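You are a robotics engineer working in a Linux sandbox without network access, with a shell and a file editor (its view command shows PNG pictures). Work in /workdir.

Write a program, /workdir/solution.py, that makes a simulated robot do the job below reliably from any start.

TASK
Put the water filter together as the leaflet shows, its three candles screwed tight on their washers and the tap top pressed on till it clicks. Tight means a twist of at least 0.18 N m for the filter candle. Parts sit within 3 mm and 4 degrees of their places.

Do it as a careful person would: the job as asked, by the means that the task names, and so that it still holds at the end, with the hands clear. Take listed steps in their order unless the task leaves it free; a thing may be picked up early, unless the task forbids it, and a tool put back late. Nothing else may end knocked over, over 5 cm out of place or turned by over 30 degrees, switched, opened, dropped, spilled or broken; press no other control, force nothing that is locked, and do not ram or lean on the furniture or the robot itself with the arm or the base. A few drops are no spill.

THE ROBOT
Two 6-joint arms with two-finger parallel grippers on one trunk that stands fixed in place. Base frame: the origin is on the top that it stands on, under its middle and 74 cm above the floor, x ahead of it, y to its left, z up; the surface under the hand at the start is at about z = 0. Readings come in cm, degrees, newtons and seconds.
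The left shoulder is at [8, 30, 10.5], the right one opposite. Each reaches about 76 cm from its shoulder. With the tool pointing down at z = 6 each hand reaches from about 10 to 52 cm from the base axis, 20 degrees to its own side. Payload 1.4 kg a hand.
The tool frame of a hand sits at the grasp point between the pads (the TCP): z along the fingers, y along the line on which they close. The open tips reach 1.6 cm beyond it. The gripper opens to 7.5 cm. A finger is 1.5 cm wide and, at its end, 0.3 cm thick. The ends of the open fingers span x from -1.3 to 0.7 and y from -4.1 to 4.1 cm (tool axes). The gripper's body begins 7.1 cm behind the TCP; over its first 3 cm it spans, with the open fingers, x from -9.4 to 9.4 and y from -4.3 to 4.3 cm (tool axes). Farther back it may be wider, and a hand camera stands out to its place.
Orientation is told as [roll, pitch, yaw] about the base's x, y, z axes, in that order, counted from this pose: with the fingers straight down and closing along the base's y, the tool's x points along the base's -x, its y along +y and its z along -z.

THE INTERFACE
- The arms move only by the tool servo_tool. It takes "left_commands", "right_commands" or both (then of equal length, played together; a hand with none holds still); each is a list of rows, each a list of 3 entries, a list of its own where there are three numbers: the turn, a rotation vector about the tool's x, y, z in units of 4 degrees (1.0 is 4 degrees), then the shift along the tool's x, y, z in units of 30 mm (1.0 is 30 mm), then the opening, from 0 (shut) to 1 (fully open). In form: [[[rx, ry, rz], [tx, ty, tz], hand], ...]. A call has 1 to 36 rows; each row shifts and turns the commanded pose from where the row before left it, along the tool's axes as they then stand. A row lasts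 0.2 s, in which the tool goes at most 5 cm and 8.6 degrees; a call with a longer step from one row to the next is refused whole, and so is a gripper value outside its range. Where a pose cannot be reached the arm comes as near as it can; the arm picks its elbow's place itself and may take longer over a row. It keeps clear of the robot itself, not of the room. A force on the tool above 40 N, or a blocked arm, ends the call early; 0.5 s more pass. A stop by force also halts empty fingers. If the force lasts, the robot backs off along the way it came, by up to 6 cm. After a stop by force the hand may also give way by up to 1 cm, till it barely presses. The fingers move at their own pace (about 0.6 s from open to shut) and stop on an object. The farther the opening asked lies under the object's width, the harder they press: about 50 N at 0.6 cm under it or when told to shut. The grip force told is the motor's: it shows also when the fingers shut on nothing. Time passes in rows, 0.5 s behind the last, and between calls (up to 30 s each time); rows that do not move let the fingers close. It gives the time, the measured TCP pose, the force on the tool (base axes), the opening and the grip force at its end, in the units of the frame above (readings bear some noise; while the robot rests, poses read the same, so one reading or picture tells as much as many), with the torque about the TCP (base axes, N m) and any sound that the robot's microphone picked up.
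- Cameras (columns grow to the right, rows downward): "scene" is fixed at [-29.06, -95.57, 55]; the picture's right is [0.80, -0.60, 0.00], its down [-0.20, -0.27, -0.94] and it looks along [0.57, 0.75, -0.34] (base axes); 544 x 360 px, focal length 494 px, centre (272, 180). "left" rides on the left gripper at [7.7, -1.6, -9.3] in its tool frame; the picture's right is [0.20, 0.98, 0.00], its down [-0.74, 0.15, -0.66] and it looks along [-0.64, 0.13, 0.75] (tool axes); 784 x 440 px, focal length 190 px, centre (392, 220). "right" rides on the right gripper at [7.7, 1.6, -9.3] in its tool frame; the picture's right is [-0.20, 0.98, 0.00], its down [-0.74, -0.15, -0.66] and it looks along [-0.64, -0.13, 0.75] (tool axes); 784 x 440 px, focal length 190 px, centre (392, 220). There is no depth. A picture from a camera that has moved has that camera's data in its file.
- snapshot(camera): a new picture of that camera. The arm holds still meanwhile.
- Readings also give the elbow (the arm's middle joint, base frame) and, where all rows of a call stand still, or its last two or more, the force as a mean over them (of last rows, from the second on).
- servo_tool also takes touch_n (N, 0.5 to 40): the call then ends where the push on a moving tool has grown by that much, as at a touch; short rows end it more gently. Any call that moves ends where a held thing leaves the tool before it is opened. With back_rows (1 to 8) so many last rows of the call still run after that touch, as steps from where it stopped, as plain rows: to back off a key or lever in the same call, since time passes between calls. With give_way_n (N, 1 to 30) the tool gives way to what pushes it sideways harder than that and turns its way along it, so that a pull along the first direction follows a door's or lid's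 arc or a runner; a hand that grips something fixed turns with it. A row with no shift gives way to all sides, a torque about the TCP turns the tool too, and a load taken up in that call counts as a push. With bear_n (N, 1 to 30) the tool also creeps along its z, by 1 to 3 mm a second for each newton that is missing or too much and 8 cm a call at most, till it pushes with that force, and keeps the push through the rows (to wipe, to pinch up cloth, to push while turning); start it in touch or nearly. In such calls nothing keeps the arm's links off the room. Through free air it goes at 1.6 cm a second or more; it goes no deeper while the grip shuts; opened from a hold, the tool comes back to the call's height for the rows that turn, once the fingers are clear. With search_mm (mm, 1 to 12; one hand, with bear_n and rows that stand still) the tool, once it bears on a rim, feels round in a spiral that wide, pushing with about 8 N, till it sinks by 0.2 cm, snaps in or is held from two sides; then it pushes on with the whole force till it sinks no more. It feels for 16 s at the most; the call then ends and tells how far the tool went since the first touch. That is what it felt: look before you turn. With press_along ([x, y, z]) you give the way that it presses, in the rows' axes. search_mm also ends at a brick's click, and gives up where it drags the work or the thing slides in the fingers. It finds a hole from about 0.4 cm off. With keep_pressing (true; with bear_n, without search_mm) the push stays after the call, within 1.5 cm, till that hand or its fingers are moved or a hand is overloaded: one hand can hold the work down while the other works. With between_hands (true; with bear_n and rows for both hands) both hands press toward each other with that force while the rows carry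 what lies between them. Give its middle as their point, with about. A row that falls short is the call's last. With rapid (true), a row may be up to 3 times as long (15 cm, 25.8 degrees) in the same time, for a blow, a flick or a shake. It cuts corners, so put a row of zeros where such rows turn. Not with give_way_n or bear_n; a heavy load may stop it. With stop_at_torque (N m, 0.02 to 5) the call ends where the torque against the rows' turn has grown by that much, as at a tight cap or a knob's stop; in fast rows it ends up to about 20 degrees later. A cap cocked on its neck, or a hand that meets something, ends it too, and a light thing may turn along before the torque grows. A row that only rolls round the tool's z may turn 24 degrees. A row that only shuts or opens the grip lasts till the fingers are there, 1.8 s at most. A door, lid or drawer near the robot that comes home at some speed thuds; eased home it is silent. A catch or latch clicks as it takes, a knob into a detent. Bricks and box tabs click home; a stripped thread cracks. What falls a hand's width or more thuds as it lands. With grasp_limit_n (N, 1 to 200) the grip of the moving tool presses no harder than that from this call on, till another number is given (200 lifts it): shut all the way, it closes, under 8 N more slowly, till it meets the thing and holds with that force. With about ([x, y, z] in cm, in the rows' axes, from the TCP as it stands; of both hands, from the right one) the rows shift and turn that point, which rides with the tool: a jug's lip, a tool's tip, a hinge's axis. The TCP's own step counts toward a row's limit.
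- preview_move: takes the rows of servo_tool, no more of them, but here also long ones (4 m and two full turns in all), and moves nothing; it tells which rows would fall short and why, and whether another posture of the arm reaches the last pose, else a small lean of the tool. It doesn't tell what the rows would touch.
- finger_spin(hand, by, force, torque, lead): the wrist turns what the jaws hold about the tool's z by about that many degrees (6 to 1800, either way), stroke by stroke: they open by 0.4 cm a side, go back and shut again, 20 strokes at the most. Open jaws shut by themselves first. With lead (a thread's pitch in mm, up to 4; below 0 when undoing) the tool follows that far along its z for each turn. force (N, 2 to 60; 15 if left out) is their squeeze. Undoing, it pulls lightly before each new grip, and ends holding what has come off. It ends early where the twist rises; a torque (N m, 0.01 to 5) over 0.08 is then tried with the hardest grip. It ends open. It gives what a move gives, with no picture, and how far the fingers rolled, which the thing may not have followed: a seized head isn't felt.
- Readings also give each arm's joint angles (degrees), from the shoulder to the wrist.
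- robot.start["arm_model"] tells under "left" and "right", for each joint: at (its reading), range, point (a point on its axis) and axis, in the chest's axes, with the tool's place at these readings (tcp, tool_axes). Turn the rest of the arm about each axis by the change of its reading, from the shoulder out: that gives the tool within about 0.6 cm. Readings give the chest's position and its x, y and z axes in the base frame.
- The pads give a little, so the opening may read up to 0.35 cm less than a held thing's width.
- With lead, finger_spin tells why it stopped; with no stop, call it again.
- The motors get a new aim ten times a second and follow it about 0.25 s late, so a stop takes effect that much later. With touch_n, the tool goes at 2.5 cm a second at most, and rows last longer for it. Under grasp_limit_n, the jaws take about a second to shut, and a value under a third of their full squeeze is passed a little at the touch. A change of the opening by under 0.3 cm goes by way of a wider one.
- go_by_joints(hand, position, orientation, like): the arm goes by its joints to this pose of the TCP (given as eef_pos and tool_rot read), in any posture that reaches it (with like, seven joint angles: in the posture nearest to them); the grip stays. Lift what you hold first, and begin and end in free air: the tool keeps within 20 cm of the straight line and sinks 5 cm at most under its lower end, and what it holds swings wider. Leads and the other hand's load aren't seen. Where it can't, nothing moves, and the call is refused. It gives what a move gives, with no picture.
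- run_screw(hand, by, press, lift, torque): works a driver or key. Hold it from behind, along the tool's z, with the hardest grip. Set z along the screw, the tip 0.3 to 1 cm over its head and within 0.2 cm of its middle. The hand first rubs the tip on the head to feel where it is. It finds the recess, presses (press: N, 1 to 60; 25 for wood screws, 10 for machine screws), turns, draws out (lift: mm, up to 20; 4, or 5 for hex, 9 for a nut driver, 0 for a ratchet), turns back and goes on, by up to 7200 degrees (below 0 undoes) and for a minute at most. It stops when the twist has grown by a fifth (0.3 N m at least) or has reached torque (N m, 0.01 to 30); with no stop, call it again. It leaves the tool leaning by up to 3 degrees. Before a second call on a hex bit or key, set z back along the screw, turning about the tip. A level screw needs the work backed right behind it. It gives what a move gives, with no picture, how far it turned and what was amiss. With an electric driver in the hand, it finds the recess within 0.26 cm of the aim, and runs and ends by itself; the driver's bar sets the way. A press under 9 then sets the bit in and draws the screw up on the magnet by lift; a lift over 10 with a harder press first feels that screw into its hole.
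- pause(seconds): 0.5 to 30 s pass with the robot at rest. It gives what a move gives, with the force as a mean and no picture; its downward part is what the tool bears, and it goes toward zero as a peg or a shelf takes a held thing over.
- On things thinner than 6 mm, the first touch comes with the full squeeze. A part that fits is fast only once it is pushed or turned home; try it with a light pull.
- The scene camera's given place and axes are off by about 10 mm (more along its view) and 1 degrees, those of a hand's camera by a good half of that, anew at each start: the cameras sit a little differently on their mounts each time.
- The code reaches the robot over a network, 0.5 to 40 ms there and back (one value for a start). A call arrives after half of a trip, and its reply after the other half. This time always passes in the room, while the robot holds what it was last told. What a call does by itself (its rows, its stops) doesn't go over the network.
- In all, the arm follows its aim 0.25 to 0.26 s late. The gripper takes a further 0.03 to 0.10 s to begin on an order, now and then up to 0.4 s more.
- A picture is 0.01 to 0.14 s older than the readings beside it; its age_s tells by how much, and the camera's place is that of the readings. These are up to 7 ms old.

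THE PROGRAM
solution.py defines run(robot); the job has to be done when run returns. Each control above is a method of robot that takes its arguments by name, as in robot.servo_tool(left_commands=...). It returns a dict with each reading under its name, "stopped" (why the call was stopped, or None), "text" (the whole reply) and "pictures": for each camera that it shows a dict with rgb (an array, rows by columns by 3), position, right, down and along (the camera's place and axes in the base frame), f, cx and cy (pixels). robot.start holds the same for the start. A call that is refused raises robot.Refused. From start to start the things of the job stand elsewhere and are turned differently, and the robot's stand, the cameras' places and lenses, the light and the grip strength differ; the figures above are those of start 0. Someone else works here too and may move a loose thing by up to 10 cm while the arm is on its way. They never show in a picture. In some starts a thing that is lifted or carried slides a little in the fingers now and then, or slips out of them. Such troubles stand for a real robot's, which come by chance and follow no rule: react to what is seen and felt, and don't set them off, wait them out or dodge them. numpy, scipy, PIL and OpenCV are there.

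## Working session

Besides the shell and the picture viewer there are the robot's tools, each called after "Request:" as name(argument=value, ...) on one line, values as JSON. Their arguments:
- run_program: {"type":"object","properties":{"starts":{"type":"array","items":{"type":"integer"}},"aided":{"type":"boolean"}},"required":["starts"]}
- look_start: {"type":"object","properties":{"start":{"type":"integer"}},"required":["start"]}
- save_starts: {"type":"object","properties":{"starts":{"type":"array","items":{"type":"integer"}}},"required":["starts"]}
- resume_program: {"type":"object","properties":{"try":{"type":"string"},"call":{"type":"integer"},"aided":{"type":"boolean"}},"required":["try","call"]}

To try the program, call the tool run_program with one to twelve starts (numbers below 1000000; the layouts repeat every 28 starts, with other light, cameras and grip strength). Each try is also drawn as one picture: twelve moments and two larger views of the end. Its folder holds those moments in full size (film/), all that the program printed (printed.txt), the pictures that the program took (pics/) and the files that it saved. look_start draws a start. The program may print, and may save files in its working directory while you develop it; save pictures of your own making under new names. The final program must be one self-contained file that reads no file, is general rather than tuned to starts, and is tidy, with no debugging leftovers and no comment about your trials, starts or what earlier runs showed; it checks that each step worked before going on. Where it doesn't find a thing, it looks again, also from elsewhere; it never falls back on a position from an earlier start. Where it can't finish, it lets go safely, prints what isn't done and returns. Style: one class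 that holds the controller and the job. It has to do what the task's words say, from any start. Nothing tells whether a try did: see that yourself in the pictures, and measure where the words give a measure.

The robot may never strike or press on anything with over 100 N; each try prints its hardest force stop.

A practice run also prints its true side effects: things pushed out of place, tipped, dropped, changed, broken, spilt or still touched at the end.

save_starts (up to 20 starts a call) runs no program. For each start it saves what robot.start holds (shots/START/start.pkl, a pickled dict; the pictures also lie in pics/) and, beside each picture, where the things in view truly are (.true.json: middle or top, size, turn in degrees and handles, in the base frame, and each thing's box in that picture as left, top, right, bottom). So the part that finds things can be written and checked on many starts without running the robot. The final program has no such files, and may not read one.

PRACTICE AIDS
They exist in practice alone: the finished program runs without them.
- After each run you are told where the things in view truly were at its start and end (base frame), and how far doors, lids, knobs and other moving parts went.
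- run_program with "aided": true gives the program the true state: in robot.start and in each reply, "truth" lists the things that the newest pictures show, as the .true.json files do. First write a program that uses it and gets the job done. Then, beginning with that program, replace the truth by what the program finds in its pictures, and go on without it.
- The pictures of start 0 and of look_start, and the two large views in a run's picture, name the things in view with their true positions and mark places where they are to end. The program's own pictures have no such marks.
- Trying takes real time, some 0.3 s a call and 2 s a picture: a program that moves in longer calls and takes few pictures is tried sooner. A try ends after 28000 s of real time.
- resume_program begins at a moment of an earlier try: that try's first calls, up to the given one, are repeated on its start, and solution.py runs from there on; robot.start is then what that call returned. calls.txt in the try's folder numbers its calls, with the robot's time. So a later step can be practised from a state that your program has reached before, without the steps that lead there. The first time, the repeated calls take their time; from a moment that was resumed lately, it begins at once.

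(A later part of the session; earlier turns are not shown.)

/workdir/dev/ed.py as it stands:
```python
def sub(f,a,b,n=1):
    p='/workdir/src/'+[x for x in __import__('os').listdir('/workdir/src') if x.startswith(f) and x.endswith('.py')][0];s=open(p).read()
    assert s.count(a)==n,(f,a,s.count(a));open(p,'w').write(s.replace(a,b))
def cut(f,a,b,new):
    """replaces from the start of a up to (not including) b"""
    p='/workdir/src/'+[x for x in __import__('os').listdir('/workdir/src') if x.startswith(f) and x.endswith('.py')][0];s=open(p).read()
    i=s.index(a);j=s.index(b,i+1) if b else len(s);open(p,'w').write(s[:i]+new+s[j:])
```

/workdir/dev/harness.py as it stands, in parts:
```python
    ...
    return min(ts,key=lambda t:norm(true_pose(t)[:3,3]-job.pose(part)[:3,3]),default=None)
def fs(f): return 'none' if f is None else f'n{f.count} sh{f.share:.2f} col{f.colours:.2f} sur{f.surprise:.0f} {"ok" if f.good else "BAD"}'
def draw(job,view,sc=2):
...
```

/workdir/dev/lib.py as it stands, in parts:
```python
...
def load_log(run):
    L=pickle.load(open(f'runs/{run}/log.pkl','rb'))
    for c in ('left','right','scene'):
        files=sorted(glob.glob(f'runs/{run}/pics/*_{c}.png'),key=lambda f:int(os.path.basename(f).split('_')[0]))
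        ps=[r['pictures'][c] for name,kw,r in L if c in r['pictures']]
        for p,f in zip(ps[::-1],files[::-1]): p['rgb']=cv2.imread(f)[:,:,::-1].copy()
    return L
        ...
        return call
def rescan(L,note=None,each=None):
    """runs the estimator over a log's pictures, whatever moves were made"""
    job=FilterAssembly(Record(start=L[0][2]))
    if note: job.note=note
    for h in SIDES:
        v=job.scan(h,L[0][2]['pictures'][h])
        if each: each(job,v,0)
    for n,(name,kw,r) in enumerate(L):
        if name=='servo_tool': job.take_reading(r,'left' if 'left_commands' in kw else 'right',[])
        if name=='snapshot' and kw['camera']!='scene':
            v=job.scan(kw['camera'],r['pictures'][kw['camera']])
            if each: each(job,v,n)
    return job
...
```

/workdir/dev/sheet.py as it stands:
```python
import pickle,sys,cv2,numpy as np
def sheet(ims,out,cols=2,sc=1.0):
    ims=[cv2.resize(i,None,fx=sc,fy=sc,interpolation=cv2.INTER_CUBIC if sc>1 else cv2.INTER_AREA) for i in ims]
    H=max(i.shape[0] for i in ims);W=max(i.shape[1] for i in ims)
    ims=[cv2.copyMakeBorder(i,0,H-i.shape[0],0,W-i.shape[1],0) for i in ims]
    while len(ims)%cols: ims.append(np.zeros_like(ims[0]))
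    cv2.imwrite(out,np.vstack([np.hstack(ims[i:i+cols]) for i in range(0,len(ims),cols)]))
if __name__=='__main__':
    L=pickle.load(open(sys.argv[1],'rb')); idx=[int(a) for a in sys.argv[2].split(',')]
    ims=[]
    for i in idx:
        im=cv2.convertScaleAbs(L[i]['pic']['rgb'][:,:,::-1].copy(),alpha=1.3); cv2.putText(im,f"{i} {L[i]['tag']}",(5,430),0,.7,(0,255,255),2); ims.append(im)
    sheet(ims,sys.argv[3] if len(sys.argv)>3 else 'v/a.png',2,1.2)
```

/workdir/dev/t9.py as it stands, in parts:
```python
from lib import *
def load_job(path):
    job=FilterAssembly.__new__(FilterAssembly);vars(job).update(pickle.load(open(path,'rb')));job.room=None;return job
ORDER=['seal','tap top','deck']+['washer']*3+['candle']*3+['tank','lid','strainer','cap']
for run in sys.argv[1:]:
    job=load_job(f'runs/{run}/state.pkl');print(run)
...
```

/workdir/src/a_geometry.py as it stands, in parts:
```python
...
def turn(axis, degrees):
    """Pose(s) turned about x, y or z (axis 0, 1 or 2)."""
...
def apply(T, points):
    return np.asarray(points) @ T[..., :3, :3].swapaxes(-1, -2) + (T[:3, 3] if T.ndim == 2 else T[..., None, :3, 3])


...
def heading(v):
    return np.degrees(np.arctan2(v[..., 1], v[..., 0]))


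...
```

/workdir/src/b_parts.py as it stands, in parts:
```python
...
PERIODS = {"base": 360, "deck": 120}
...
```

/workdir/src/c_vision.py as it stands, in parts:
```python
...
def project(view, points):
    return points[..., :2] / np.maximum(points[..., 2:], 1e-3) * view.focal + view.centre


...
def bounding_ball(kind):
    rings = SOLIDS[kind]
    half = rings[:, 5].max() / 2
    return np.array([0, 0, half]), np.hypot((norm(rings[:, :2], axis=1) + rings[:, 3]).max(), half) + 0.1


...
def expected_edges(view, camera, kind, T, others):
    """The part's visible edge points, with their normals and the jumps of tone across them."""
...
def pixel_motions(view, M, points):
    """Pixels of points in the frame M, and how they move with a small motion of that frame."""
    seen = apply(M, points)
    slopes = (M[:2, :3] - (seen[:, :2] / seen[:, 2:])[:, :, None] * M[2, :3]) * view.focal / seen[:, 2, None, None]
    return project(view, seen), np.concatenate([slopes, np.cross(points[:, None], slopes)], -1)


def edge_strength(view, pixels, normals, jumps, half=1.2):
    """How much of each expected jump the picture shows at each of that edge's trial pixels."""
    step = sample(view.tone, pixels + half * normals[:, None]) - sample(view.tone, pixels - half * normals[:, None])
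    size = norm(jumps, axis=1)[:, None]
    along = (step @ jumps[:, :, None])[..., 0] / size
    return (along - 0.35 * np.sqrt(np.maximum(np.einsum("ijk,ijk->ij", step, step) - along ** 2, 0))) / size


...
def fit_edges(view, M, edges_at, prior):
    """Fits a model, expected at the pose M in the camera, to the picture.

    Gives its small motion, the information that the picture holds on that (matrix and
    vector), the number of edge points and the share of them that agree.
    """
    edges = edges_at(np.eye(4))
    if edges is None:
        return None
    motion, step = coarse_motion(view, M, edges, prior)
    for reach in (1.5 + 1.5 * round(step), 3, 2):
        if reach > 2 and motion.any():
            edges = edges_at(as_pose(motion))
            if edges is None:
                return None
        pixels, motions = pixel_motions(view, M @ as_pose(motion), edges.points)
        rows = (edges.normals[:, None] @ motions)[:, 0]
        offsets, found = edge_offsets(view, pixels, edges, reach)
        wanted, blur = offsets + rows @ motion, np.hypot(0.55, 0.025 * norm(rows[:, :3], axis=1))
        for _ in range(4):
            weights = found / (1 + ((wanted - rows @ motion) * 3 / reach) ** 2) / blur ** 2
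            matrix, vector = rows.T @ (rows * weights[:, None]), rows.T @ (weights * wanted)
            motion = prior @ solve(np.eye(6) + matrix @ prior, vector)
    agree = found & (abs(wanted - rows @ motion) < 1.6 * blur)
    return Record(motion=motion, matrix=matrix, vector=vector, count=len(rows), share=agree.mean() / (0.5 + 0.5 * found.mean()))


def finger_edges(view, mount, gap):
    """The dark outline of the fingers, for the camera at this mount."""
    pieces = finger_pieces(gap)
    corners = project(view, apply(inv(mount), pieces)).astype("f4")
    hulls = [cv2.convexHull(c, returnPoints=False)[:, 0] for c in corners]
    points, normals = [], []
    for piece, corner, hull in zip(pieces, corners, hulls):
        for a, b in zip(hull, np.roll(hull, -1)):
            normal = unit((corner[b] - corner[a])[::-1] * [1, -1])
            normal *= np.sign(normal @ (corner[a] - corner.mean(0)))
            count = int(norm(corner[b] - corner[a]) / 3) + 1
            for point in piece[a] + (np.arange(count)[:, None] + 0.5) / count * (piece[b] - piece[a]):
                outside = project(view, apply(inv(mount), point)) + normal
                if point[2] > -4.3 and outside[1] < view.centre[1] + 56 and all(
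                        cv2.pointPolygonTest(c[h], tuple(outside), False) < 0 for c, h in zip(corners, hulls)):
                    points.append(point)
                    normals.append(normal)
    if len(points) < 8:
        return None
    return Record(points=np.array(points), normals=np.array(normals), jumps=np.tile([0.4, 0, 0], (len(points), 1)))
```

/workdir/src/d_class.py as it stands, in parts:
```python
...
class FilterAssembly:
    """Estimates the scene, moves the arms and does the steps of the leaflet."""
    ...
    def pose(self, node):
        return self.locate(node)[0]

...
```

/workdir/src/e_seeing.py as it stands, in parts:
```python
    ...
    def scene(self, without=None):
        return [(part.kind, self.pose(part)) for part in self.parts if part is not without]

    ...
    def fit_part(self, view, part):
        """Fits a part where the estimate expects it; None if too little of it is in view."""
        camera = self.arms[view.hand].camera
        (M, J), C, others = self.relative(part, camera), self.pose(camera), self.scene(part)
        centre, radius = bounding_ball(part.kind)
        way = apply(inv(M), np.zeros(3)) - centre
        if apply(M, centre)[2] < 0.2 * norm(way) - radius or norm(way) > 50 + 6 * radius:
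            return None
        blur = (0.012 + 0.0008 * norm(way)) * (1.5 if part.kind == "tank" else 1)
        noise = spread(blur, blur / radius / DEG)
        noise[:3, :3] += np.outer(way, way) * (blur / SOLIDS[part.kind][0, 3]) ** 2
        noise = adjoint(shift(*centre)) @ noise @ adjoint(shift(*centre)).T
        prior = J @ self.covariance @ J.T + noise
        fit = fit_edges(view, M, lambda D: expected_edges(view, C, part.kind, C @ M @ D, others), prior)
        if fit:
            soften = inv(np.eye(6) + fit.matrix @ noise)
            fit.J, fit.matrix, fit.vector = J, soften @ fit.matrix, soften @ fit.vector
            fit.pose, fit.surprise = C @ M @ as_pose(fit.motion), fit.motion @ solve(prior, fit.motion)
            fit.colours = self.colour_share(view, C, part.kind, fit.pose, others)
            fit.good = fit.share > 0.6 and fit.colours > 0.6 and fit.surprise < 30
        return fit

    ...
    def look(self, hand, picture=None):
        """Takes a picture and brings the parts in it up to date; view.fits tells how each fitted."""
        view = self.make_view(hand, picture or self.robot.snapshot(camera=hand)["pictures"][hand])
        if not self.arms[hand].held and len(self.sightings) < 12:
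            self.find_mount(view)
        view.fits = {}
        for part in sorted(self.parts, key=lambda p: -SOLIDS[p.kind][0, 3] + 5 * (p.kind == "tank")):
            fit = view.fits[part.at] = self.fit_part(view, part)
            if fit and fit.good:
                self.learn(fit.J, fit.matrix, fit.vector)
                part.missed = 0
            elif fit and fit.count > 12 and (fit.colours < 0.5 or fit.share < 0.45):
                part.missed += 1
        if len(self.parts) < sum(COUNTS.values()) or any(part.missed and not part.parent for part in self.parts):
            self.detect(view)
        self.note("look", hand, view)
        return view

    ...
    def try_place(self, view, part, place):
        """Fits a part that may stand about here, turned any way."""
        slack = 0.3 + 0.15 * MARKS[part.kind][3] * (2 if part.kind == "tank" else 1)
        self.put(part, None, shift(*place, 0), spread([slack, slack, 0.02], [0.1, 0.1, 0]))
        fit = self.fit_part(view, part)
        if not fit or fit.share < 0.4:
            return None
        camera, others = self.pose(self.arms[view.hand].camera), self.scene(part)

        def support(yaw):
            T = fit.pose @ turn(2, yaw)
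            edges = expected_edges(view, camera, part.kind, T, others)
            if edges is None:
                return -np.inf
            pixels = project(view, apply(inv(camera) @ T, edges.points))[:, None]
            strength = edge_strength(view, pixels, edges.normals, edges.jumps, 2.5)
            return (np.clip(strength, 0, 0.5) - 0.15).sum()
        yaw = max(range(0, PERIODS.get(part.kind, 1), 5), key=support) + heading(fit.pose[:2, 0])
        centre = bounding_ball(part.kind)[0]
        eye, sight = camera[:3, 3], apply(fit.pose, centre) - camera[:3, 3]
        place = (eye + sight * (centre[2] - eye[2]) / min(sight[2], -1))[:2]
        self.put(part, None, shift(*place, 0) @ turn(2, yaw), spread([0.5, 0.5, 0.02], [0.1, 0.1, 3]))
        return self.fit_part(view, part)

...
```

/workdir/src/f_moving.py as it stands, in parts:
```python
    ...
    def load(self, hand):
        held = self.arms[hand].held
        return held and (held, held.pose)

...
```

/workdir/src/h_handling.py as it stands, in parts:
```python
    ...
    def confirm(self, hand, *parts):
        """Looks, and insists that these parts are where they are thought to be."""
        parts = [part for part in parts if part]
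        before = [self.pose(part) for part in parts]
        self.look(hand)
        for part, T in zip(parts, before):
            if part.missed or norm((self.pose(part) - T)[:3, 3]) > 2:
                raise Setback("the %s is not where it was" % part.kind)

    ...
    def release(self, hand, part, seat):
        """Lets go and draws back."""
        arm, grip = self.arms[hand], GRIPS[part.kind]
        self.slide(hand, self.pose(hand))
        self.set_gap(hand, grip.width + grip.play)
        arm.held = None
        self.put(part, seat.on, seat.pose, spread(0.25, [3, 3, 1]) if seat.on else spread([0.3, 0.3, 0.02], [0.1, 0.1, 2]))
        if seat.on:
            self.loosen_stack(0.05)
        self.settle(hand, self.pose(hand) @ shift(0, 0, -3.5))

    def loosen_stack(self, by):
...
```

View /workdir/v/a.png

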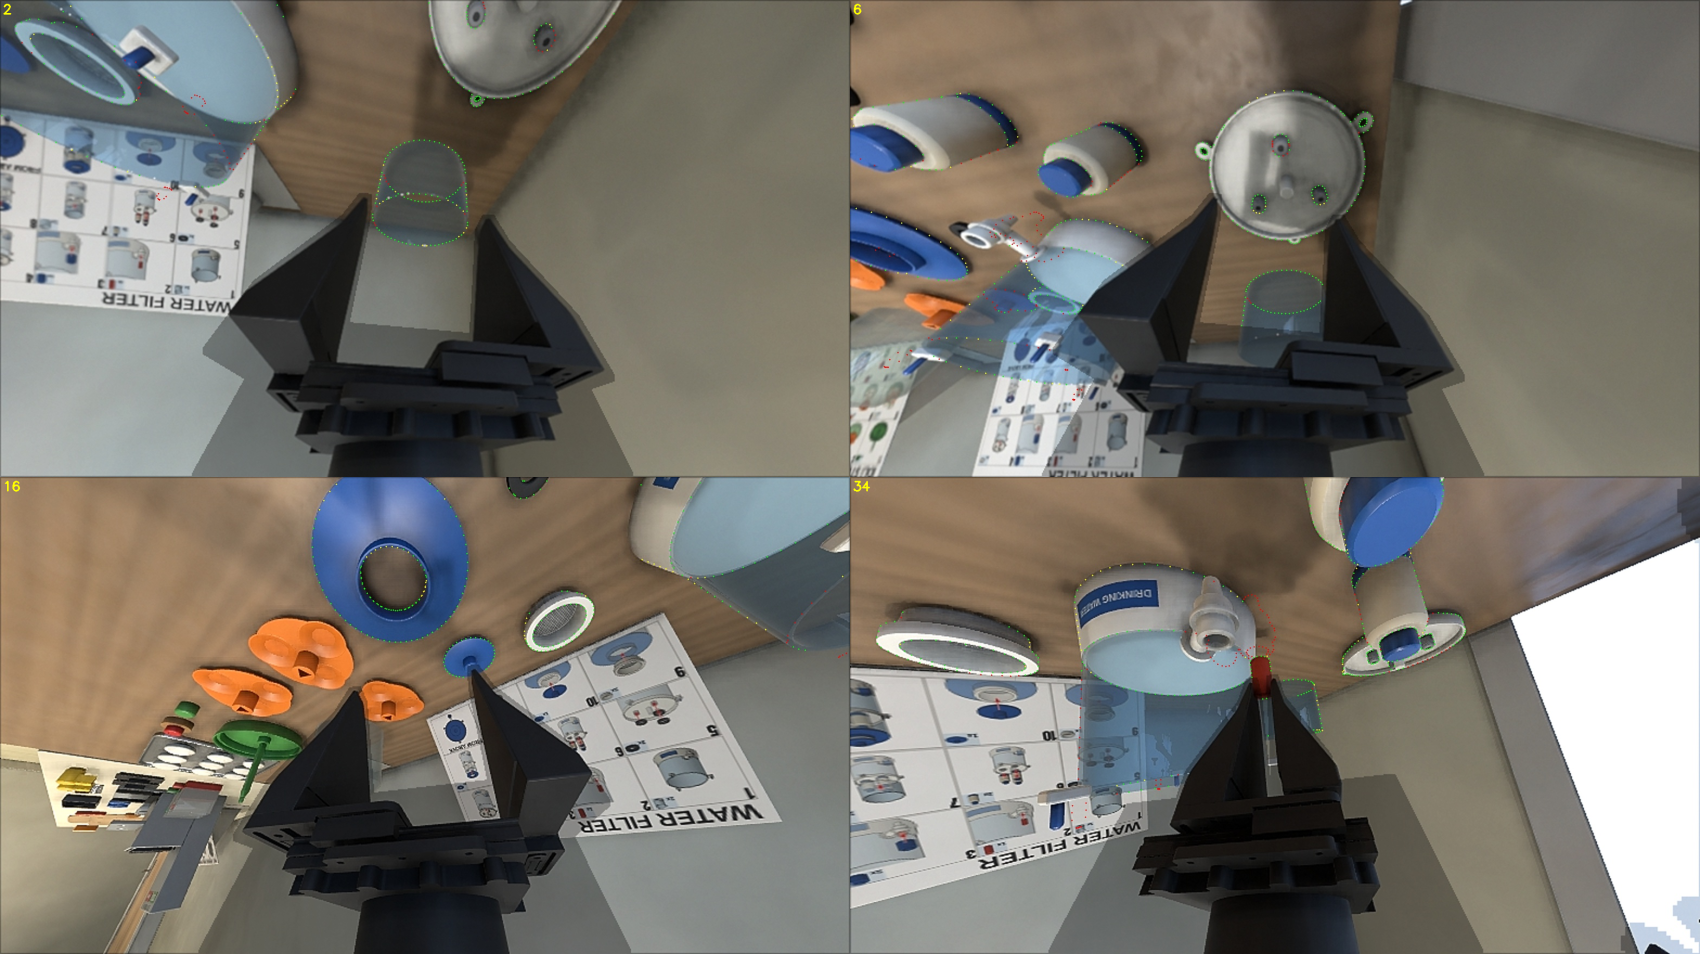

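```bash
cd /workdir/dev && python3 - <<'E'
from ed import *
cut('c_','    return Record(motion=motion, matrix','\n\ndef finger_edges','''    marks = abs(rows[:, 5]) > 1.5 * norm(rows[:, :3], axis=1)
    return Record(motion=motion, matrix=matrix, vector=vector, count=len(rows), marks=marks.sum(),
                  share=agree.sum() / (len(rows) + found.sum()) * 2,
                  marks_share=agree[marks].sum() / (marks.sum() + found[marks].sum() + 1e-9) * 2)


def best_turn(view, camera, kind, T, others):
    """The turn about its axis with which a part's off-centre features match the picture best."""
    support, fine = {0: 0}, np.arange(-5, 5.0)
    for yaw in range(0, PERIODS[kind], 10):
        M = inv(camera) @ T @ turn(2, yaw)
        edges = expected_edges(view, camera, kind, camera @ M, others)
        if edges:
            rows = (edges.normals[:, None] @ pixel_motions(view, M, edges.points)[1])[:, 0]
            marks = abs(rows[:, 5]) > 1.5 * norm(rows[:, :3], axis=1)
            if marks.any():
                pixels = project(view, apply(M @ turn(2, fine), edges.points[marks])).swapaxes(0, 1)
                strength = edge_strength(view, pixels, edges.normals[marks], edges.jumps[marks], 2)
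                support.update(zip(yaw + fine, (np.clip(strength, -0.1, 0.5) - 0.12).sum(0)))
    return max(support, key=support.get)
''')
sub('c_','''vector), the number of edge points and the share of them that agree.''','''vector), the number of edge points and the share of them that agree, and the same two
    for the marks: those points that show how the model is turned about its z.''')
sub('e_','''            fit.good = fit.share > 0.6 and fit.colours > 0.6 and fit.surprise < 30
''','''            fit.askew = part.kind in PERIODS and fit.marks >= 10 and fit.marks_share < 0.45
            fit.good = fit.share > 0.6 and fit.colours > 0.6 and fit.surprise < 30 and not fit.askew
            fit.absent = fit.share < 0.45 or fit.colours < 0.45
''')
sub('e_','''elif fit and fit.count > 12 and (fit.colours < 0.5 or fit.share < 0.45):''','''elif fit and (fit.absent and fit.count > 12 or fit.askew):''')
cut('e_','''        camera, others = self.pose(self.arms[view.hand].camera), self.scene(part)

        def support''','''        centre = bounding_ball(part.kind)[0]
        eye, sight''','''        camera, yaw = self.pose(self.arms[view.hand].camera), heading(fit.pose[:2, 0])
        if part.kind in PERIODS:
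            yaw += best_turn(view, camera, part.kind, fit.pose, self.scene(part))
''')
sub('e_','''[0.1, 0.1, 3]))
        return self.fit_part(view, part)''','''[0.1, 0.1, 2]))
        fit = self.fit_part(view, part)
        if not fit or part.kind in PERIODS and (fit.marks < 14 or fit.marks_share < 0.62):
            return None
        return fit''')
sub('h_','''        self.look(hand)
        for part, T in zip(parts, before):
            if part.missed or norm((self.pose(part) - T)[:3, 3]) > 2:
                raise''','''        view = self.look(hand)
        for part, T in zip(parts, before):
            fit = view.fits[part.at]
            part.missed += bool(fit and fit.absent)
            if fit and part.missed or norm((self.pose(part) - T)[:3, 3]) > 2:
                raise''')
s=open('harness.py').read()
s=s.replace("""sur{f.surprise:.0f} {""","""sur{f.surprise:.0f}{f" m{f.marks}:{f.marks_share:.2f}" if f.marks>3 else ""} {""")
open('harness.py','w').write(s)
s=open('lib.py').read()
s=s.replace("""sur{f.surprise:.0f} {""","""sur{f.surprise:.0f}{f" m{f.marks}:{f.marks_share:.2f}" if f.marks>3 else ""} {""")
s=s.replace("    for n,(name,kw,r) in enumerate(L):\n","    for n,(name,kw,r) in enumerate(L[:stop]):\n").replace("def rescan(L,note=None,each=None):","def rescan(L,note=None,each=None,stop=None):")
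s+='''def load_job(path):
    st=pickle.load(open(path,'rb'));st=st[0] if isinstance(st,tuple) else st
    job=FilterAssembly.__new__(FilterAssembly);vars(job).update(st);job.room=None;return job
'''
open('lib.py','w').write(s)
E
cat > t10.py <<'E'
from lib import *
for run in sys.argv[1:]:
    L=load_log(run);print(run)
    def each(job,v,n):
        print(n,v.hand,[(p.kind,round(heading(job.pose(p)[:2,0])),fs(v.fits.get(p.at))) for p in job.parts if p.kind in PERIODS],len(job.parts))
    job=rescan(L,lambda w,*a:w=='try' and a[1].kind in PERIODS and print('    try',a[1].kind,a[2],fs(a[3])),each,17)
E
cd ..; python3 dev/t10.py 017_start0 009_start1 009_start17
```

```text
017_start0
    try base [42.  6.] none
    try base [33. 34.] none
    try deck [34. 36.] n135 sh0.94 col0.99 sur0 m74:0.90 okTraceback (most recent call last):
  File "/workdir/dev/t10.py", line 6, in <module>
    job=rescan(L,lambda w,*a:w=='try' and a[1].kind in PERIODS and print('    try',a[1].kind,a[2],fs(a[3])),each,17)
  File "/workdir/dev/lib.py", line 40, in rescan
    if each: each(job,v,0)
             ~~~~^^^^^^^^^
  File "/workdir/dev/t10.py", line 5, in each
    print(n,v.hand,[(p.kind,round(heading(job.pose(p)[:2,0])),fs(v.fits.get(p.at))) for p in job.parts if p.kind in PERIODS],len(job.parts))
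            ^^^^^^
AttributeError: 'NoneType' object has no attribute 'hand'
```

```bash
cd /workdir && ls && wc -l src/* && cat build.sh && ls runs | tail -30
```

```text
__pycache__
build.sh
dev
pics
runs
shots
solution.py
src
start0
v
  186 src/a_geometry.py
  106 src/b_parts.py
  255 src/c_vision.py
  123 src/d_class.py
  230 src/e_seeing.py
  233 src/f_moving.py
   65 src/g_planning.py
  143 src/h_handling.py
   70 src/i_screwing.py
   37 src/j_job.py
 1448 total
#!/bin/bash
# build.sh [extra files] : concatenates src into solution.py
cd /workdir; cat src/*.py "$@" > solution.py; python3 -m py_compile solution.py
002_start1
004_start0
005_start0
006_start0
007_start0
007_start30
007_start59
008_start0
008_start1
008_start17
009_start0
009_start1
009_start17
010_start0
011_start0
012_start0
013_start0
014_start0
015_start0
016_start0
017_start0
```

```bash
cd /workdir && cat src/a_geometry.py src/b_parts.py
```

```text
"""Puts a candle water filter together with two arms, in the order of its leaflet.

The hand cameras match the outlines of the parts. One Kalman filter turns these
matches into the poses of the parts and the errors of the arms and cameras.
Lengths are in cm, poses are 4 x 4 matrices, angles are in degrees unless they
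belong to a small motion (a shift and a rotation vector in radians).
"""
from types import SimpleNamespace as Record

import cv2
import numpy as np
from numpy.linalg import inv, norm, solve
from scipy.ndimage import distance_transform_edt
from scipy.sparse.csgraph import dijkstra
from scipy.spatial.transform import Rotation

DEG = np.pi / 180


# ---------------------------------------------------------------- geometry

def turn(axis, degrees):
    """Pose(s) turned about x, y or z (axis 0, 1 or 2)."""
    a, i, j = np.radians(degrees), (axis + 1) % 3, (axis + 2) % 3
    T = np.zeros(np.shape(a) + (4, 4)) + np.eye(4)
    T[..., i, i] = T[..., j, j] = np.cos(a)
    T[..., j, i], T[..., i, j] = np.sin(a), -np.sin(a)
    return T


def shift(x, y, z):
    T = np.zeros(np.broadcast(x, y, z).shape + (4, 4)) + np.eye(4)
    T[..., 0, 3], T[..., 1, 3], T[..., 2, 3] = x, y, z
    return T


def as_pose(motion):
    T = shift(*motion[:3])
    T[:3, :3] = Rotation.from_rotvec(motion[3:]).as_matrix()
    return T


def as_motion(T):
    return np.r_[T[:3, 3], Rotation.from_matrix(T[:3, :3]).as_rotvec()]


def adjoint(T):
    """Maps a small motion in the frame T to one in the frame that T is given in."""
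    R = T[:3, :3]
    return np.block([[R, np.cross(T[:3, 3], R.T).T], [np.zeros((3, 3)), R]])


def apply(T, points):
    return np.asarray(points) @ T[..., :3, :3].swapaxes(-1, -2) + (T[:3, 3] if T.ndim == 2 else T[..., None, :3, 3])


def unit(v):
    return v / np.maximum(norm(v, axis=-1, keepdims=True), 1e-9)


def heading(v):
    return np.degrees(np.arctan2(v[..., 1], v[..., 0]))


def lean(T):
    """Angle between a frame's z and the vertical."""
    return np.degrees(np.arccos(np.clip(abs(T[..., 2, 2]), 0, 1)))


def grid(*axes):
    return np.stack(np.meshgrid(*axes, indexing="ij"), -1).reshape(-1, len(axes))


def spread(shifts, degrees):
    """Covariance of a small motion with these deviations."""
    return np.diag(np.r_[np.ones(3) * shifts, np.ones(3) * degrees * DEG] ** 2)


# ---------------------------------------------------------------- the robot

SIDES = {"left": 1, "right": -1}
LINKS = [((0, 0, 0), 2), ((2, 0, 0), 1), ((0, 0, 26.4), 1), ((-6, 0, 24.5), 1), ((0, 0, 7.4), 0), ((0, 0, 0), 2)]
WRIST_TO_TOOL = shift(4.4, 0, 16.63)
JOINT_MIDDLE = np.array([0, 15, 88.5, 0, 0, 0])
JOINT_RANGE = np.array([148, 103, 86.5, 88, 88, 118])
DOWN = np.diag([-1.0, 1, -1, 1])
FULL_GAP = 7.5
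PARKED = {hand: np.array([20.0 * side, -55, 100, 70, 0, 0]) for hand, side in SIDES.items()}
OTHER = {"left": "right", "right": "left"}


def shoulder(hand):
    return shift(6, 30 * SIDES[hand], 10.5)


def tool_pose(yaw, tilt):
    """Fingers closing level, heading for yaw and tilted that way from straight down."""
    return turn(2, yaw) @ turn(1, -np.asarray(tilt)) @ DOWN


def link_frames(hand, q):
    """Frames of the six joints and of the tool."""
    T, frames = shoulder(hand), []
    for i, (offset, axis) in enumerate(LINKS):
        T = T @ shift(*offset) @ turn(axis, q[..., i])
        frames.append(T)
    return frames + [T @ WRIST_TO_TOOL]


def joint_angles(hand, T):
    """Elbow-up joint angles for tool pose(s); out of reach, the elbow leaves its range."""
    W = inv(shoulder(hand)) @ T @ inv(WRIST_TO_TOOL)
    swing = heading(W[..., :2, 3])
    W = turn(2, -swing) @ W
    pitch = np.arctan2(W[..., 0, 2], W[..., 2, 2]) % (2 * np.pi)
    r, z = W[..., 0, 3] - 2 - 7.4 * np.sin(pitch), W[..., 2, 3] - 7.4 * np.cos(pitch)
    upper, fore = 26.4, np.hypot(6, 24.5)
    cosine = (r * r + z * z - upper ** 2 - fore ** 2) / (2 * upper * fore)
    bend = np.arccos(np.clip(cosine, -1, 1))
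    raised = np.arctan2(r, z) - np.arctan2(fore * np.sin(bend), upper + fore * np.cos(bend))
    elbow = np.where(cosine > 0.985, -cosine, bend + np.arctan2(6, 24.5))
    return np.degrees(np.stack([swing * DEG, raised, elbow, pitch - raised - elbow,
                                -np.arcsin(W[..., 1, 2]), np.arctan2(W[..., 1, 0], W[..., 1, 1])], -1))


def joint_margin(q):
    return (JOINT_RANGE - abs(q - JOINT_MIDDLE)).min(-1)


def joint_twists(frames):
    """Small motion of the world frame for each degree that a joint turns."""
    axes = np.stack([T[..., :3, axis] for T, (_, axis) in zip(frames, LINKS)], -2)
    points = np.stack([T[..., :3, 3] for T in frames[:6]], -2)
    return np.concatenate([np.cross(points, axes), axes], -1) * DEG


def joint_error_terms(hand, q, slack):
    """What a joint's error depends on: offset, two terms of its angle, load, backlash, drift."""
    frames = link_frames(hand, q)
    twists = joint_twists(frames)
    mass_centre = apply(frames[6], [(-4, 0, -13)])
    load = (twists[..., :3] + np.cross(twists[..., 3:], mass_centre))[..., 2] / (15 * DEG)
    a, one = (q - [0, 0, 95, 55, 0, 0]) * DEG, np.ones_like(q)
    return np.stack([one, np.sin(a), np.cos(a) - 1, load, one * slack, one], -2)


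JOINT_DRIFT = np.array([0.07, 0.07, 0.08, 0.12, 0.12, 0.15])
JOINT_ERRORS = np.array([[1.5, 1.5, 1.5, 2, 2, 2], [1.0] * 6, [1.0] * 6, [0.3, 0.3, 0.4, 0.7, 0.7, 0.7],
                         [0.08] * 6, JOINT_DRIFT])


def finger_pieces(gap):
    """Corners of the convex pieces that make up the two fingers, in the tool frame."""
    def section(z, thick):
        inner, back = 0.04 * (1.6 - z) - 0.05, -0.51 - 0.886 * (1.6 - z)
        return [(0.7, inner, z), (0.7, thick, z), (back, inner, z), (back, min(thick, 0.26 + 0.1 * (1.6 - z)), z)]
    tip, knee, root = section(1.6, 0.25), section(-0.7, 0.56), section(-4.9, 2.23)
    return np.array([(np.array(piece) + [0, gap / 2, 0]) * [1, side, 1]
                     for side in (-1, 1) for piece in (tip + knee, knee + root)])


def beads(start, end, count):
    """Spheres (x, y, z, radius) along a line."""
    return np.linspace(start, end, count)


def hand_spheres(hand, gap):
    """Spheres that fill the fingers, the gripper's body and the camera, in the tool frame."""
    finger = np.vstack([beads((0.55, 0.12, 1.45, 0.16), (0.4, 0.33, -0.7, 0.3), 5),
                        beads((0.1, 0.7, -1.8, 0.6), (-0.4, 1.3, -5.2, 1.1), 4),
                        beads((-0.4, 0.12, 1.45, 0.16), (-5.1, 0.5, -4.0, 0.4), 8),
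                        beads((-6.0, 0.8, -5.0, 0.8), (-8.6, 0.8, -6.2, 0.9), 3),
                        beads((-1.2, 0.5, -1.5, 0.5), (-3.2, 1.1, -5.2, 1.1), 3)]) + [0, gap / 2, 0, 0]
    body = np.c_[grid([-7.7, -4.4, -1], [-2.9, 0, 2.9], [-8.3]), np.full(9, 2.0)]
    y = -1.6 * SIDES[hand]
    return np.vstack([finger, finger * [1, -1, 1, 1], body, beads((2, y, -10.5, 0.7), (6.5, y, -10.4, 0.7), 4),
                      [(8.4, y, -10.2, 1.8)], beads((-4.4, 0, -12, 3.3), (-4.4, 0, -17, 3.6), 2)])


# Spheres that fill the arm's links, by the number of the joint that carries them.
LINK_SPHERES = {0: np.array([(0, 0, -6, 6), (1, 0, 0, 5.5)]),
                1: beads((0, 0, 5, 4.5), (0, 0, 26.4, 4.8), 6),
                2: np.vstack([[(-4, 0, 2, 4.5)], beads((-6, 0, 6, 3.2), (-6, 0, 24.5, 3.8), 6)]),
                3: np.array([(-4, 0, 2.5, 3.2), (-7.5, 0, 7.4, 3.5), (-4, 0, 7.4, 3.5)])}
# The room's fixed neighbour of the arms: the camera pole between them.
POLE_SPHERES = beads((0, 0, 2, 4), (-6, 0, 50, 3), 12)


# ---------------------------------------------------------------- the parts

WOOD, WALL, WHITE, BLUE, RED, BLACK, GREY, CREAM, SHADE, VAGUE, CLEAR = range(11)
COLOURS = np.array([(135, 105, 80), (125, 126, 118), (185, 183, 177), (50, 85, 150), (170, 40, 35), (35, 35, 37),
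                    (85, 85, 88), (175, 165, 143), (105, 105, 103), [np.nan] * 3, (24, 71, 200)])
TRANSMISSION = np.array([0.66, 0.79, 0.88])


def lathe(profile, at=(0, 0, 0), axis=(0, 0, 1)):
    """Cone bands (origin, axis, r0, z0, r1, z1, colour) through points (r, z[, colour from here on])."""
    bands, colour = [], None
    for a, b in zip(profile, profile[1:]):
        colour = a[2] if len(a) > 2 else colour
        bands.append([*at, *axis, *a[:2], *b[:2], colour])
    return np.array(bands, float)


def three(radius):
    return [turn(2, a)[:3, 0] * radius for a in (0, 120, 240)]


TAP, PINS, STUDS = (-12.23, 0, 0), three(9.31), three(-4.2)
SHAPES = {
    "base": np.vstack([
        lathe([(0, 0, WHITE), (8.55, 0), (7.96, 4.95), (0, 4.95)]),
        lathe([(7.96, 4.95, CLEAR), (7.96, 15.93)]),
        lathe([(0, 4.13, WHITE), (.48, 4.13), (.66, 5.55), (.91, 5.55), (1.11, 5.85), (1.11, 6.77), (1.36, 6.77),
               (1.36, 7.07), (1.11, 7.07), (1.11, 7.97), (1.01, 8.07), (.73, 8.07, SHADE), (.68, 6.3), (0, 6.3)], TAP),
        lathe([(1.26, 8, WHITE), (1.26, 8.3), (.64, 8.3), (.64, 11.1)], (0, 0, 6.1), (-1, 0, 0)),
        *[lathe([(.28, 15.94, BLUE), (.28, 17.1), (.1, 17.35), (0, 17.35)], p) for p in PINS],
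        *[lathe([(0, 15.2, VAGUE), (1.45, 15.2), (1.45, 15.94), (.8, 15.94, WHITE), (0, 15.94)], p * .98) for p in PINS]]),
    "deck": np.vstack([
        lathe([(0, 0, WHITE), (7.6, 0), (7.6, .65), (8.39, .65), (8.39, 2.07), (8.14, 2.07), (8.14, 1.1),
               (.69, 1.1), (.69, 4.04), (.59, 4.14), (0, 4.14)]),
        *[lathe([(.81, 1.1, GREY), (.81, 2.58), (.59, 2.83), (0, 2.83)], p) for p in STUDS],
        *[lathe([(.4, .76, WHITE), (.85, .76), (.85, 1.14), (.4, 1.14), (.4, .76)], p) for p in PINS]]),
    "lid": lathe([(3.62, .6, BLUE), (7.5, .6), (7.5, 0), (7.6, 0), (7.6, .6), (8.16, .6), (8.16, .89), (4, 1.3),
                  (4, 2.57), (3.62, 2.57), (3.62, .6)]),
    "cap": lathe([(0, 0, BLUE), (2.8, 0), (2.8, .7), (4.09, .7), (4.09, .9), (1.06, 1.1), (1.06, 2.73),
                  (.91, 2.88), (0, 2.88)]),
    "candle": lathe([(0, 0, BLUE), (2.26, 0), (2.36, .1), (2.36, 1.17, CREAM), (2.29, 1.22), (2.29, 6.14),
                     (1.99, 6.75), (1.37, 6.75, BLUE), (1.37, 8.14), (1.17, 8.34), (0, 8.34)]),
    "strainer": lathe([(0, 0, WHITE), (3.3, 0), (3.3, 1.73), (3.99, 1.73), (3.99, 2.72), (3.15, 2.72, SHADE),
                       (3.15, .46), (0, .46)]),
    "tap top": lathe([(0, 0, BLUE), (1.44, 0), (1.49, .05), (1.49, 2.46), (1.34, 2.61), (.75, 2.61), (.75, 3),
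                      (.6, 3.15), (0, 3.15)]),
    "washer": lathe([(.89, 0, BLACK), (1.8, 0), (1.8, .7), (.89, .7), (.89, 0)]),
    "seal": lathe([(0, 0, RED), (.49, 0), (.64, .15), (.64, 2.41), (.54, 2.51), (0, 2.51)]),
    "tank": lathe([(7.89, 0, CLEAR), (7.89, 11.15)]),
}
COUNTS = {kind: 3 if kind in ("washer", "candle") else 1 for kind in SHAPES}
# The angle after which a part looks the same again, for those that are not simply round.
PERIODS = {"base": 360, "deck": 120}
# A part shows from above as a ring: colour, height, inner and outer radius.
MARKS = {"base": ("pale", 4.95, 0, 8), "deck": ("white", 1.6, 0, 8.4), "lid": ("blue", 1.1, 3.6, 8.2),
         "cap": ("blue", 1, 0, 4.1), "candle": ("blue", 7.6, 0, 1.5), "strainer": ("white", 2.2, 2.5, 4),
         "tap top": ("blue", 1.5, 0, 1.7), "washer": ("black", .4, .8, 1.8), "seal": ("red", 1.25, 0, .8),
         "tank": ("tinted", 5.6, 0, 8)}
# What the hand must keep clear of, as upright rings: x, y, inner and outer radius, bottom, top.
SOLIDS = {kind: np.array(rings, float) for kind, rings in {
    "base": [(0, 0, -9, 8.5, 0, 5), (0, 0, 7.8, 8.1, 5, 16), (-12.23, 0, -9, 1.3, 4.1, 8.1),
             (-9.5, 0, -9, 1.3, 4.9, 7.3), *[(x, y, -9, 1, 15.2, 17.5) for x, y, _ in PINS]],
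    "deck": [(0, 0, -9, 8.4, 0, 1.1), (0, 0, 8.1, 8.4, 1.1, 2.1), (0, 0, -9, .7, 1.1, 4.2),
             *[(x, y, -9, .8, 1.1, 2.85) for x, y, _ in STUDS], *[(x, y, -9, .9, .7, 1.2) for x, y, _ in PINS]],
    "lid": [(0, 0, 3.6, 8.2, 0, 1.2), (0, 0, 3.6, 4, 1.2, 2.7)],
    "cap": [(0, 0, -9, 4.1, 0, 1.1), (0, 0, -9, 1.1, 1.1, 3)],
    "candle": [(0, 0, -9, 2.35, 0, 6.75), (0, 0, -9, 1.4, 6.75, 8.4)],
    "strainer": [(0, 0, -9, 3.3, 0, .5), (0, 0, 3.1, 4, .5, 2.8)],
    "tap top": [(0, 0, -9, 1.5, 0, 3.2)],
    "washer": [(0, 0, -9, 1.8, 0, .8)],
    "seal": [(0, 0, -9, .65, 0, 2.5)],
    "tank": [(0, 0, 7.75, 8, 0, 11.2)],
}.items()}


def part_spheres(kind):
    """Small spheres on the rims of a part that is carried."""
    circles = [(x, y, outer, z) for x, y, _, outer, bottom, top in SOLIDS[kind] if outer > 0.82 or not x
               for z in np.linspace(bottom, top, 2 + int((top - bottom) / 3))]
    return np.array([(x + (r - 0.1) * np.cos(a), y + (r - 0.1) * np.sin(a), z, 0.1) for x, y, r, z in circles
                     for a in np.linspace(0, 2 * np.pi, 4 + int(3 * r), endpoint=False)])


# How each part is held: the radius of the pinched wall (0: across its middle), the height of the
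# fingertips, the width between the fingers, and how much wider they come and go.
GRIPS = {kind: Record(radius=radius, low=low, width=width, play=play) for kind, (radius, low, width, play) in {
    "seal": (0, 1.6, 1.28, 1.6), "tap top": (0, 1.0, 2.98, 1.6), "deck": (0, 2.2, 1.38, 1.8),
    "washer": (0, .12, 3.6, 1.5), "candle": (0, 7.0, 2.74, 1.6), "tank": (7.89, 9.3, .3, 2.4),
    "lid": (3.81, 1.45, .45, 2.0), "strainer": (3.57, 1.8, .85, 1.8), "cap": (0, 1.3, 2.12, 1.6)}.items()}
# Where each part goes: on which part, at which height, and from how far above that it must be led in.
SEATS = {kind: Record(on=on, height=height, entry=entry) for kind, (on, height, entry) in {
    "seal": ("base", 6.8, 1.3), "tap top": ("base", 7.1, 2.25), "deck": ("base", 15.3, 1.35),
    "washer": ("deck", 1.1, 1.75), "candle": ("deck", 2.5, .35), "tank": ("deck", 1.1, 1.0),
    "lid": ("tank", 10.55, .6), "strainer": ("lid", .84, 1.75), "cap": ("strainer", 2.02, .7)}.items()}
THREAD_END, PITCH = 1.9, 0.2
STEPS = ["seal", "tap top", "deck", *["washer"] * 3, *["candle"] * 3, "tank", "lid", "strainer", "cap"]
TILTS, YAWS = np.arange(0, 65, 4.0), np.arange(-180, 180, 10.0)


def grip_pose(kind, tilt, side):
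    """The tool in the frame of the part that it holds, heading along that frame's x."""
    grip, a = GRIPS[kind], np.asarray(tilt) * DEG
    height = grip.low + 0.55 * abs(np.sin(a)) + 0.45 * np.cos(a)
    return shift(0.4 * (kind == "tank"), side * grip.radius, height) @ tool_pose(0, tilt) @ shift(-0.15, 0, -1.15)
```

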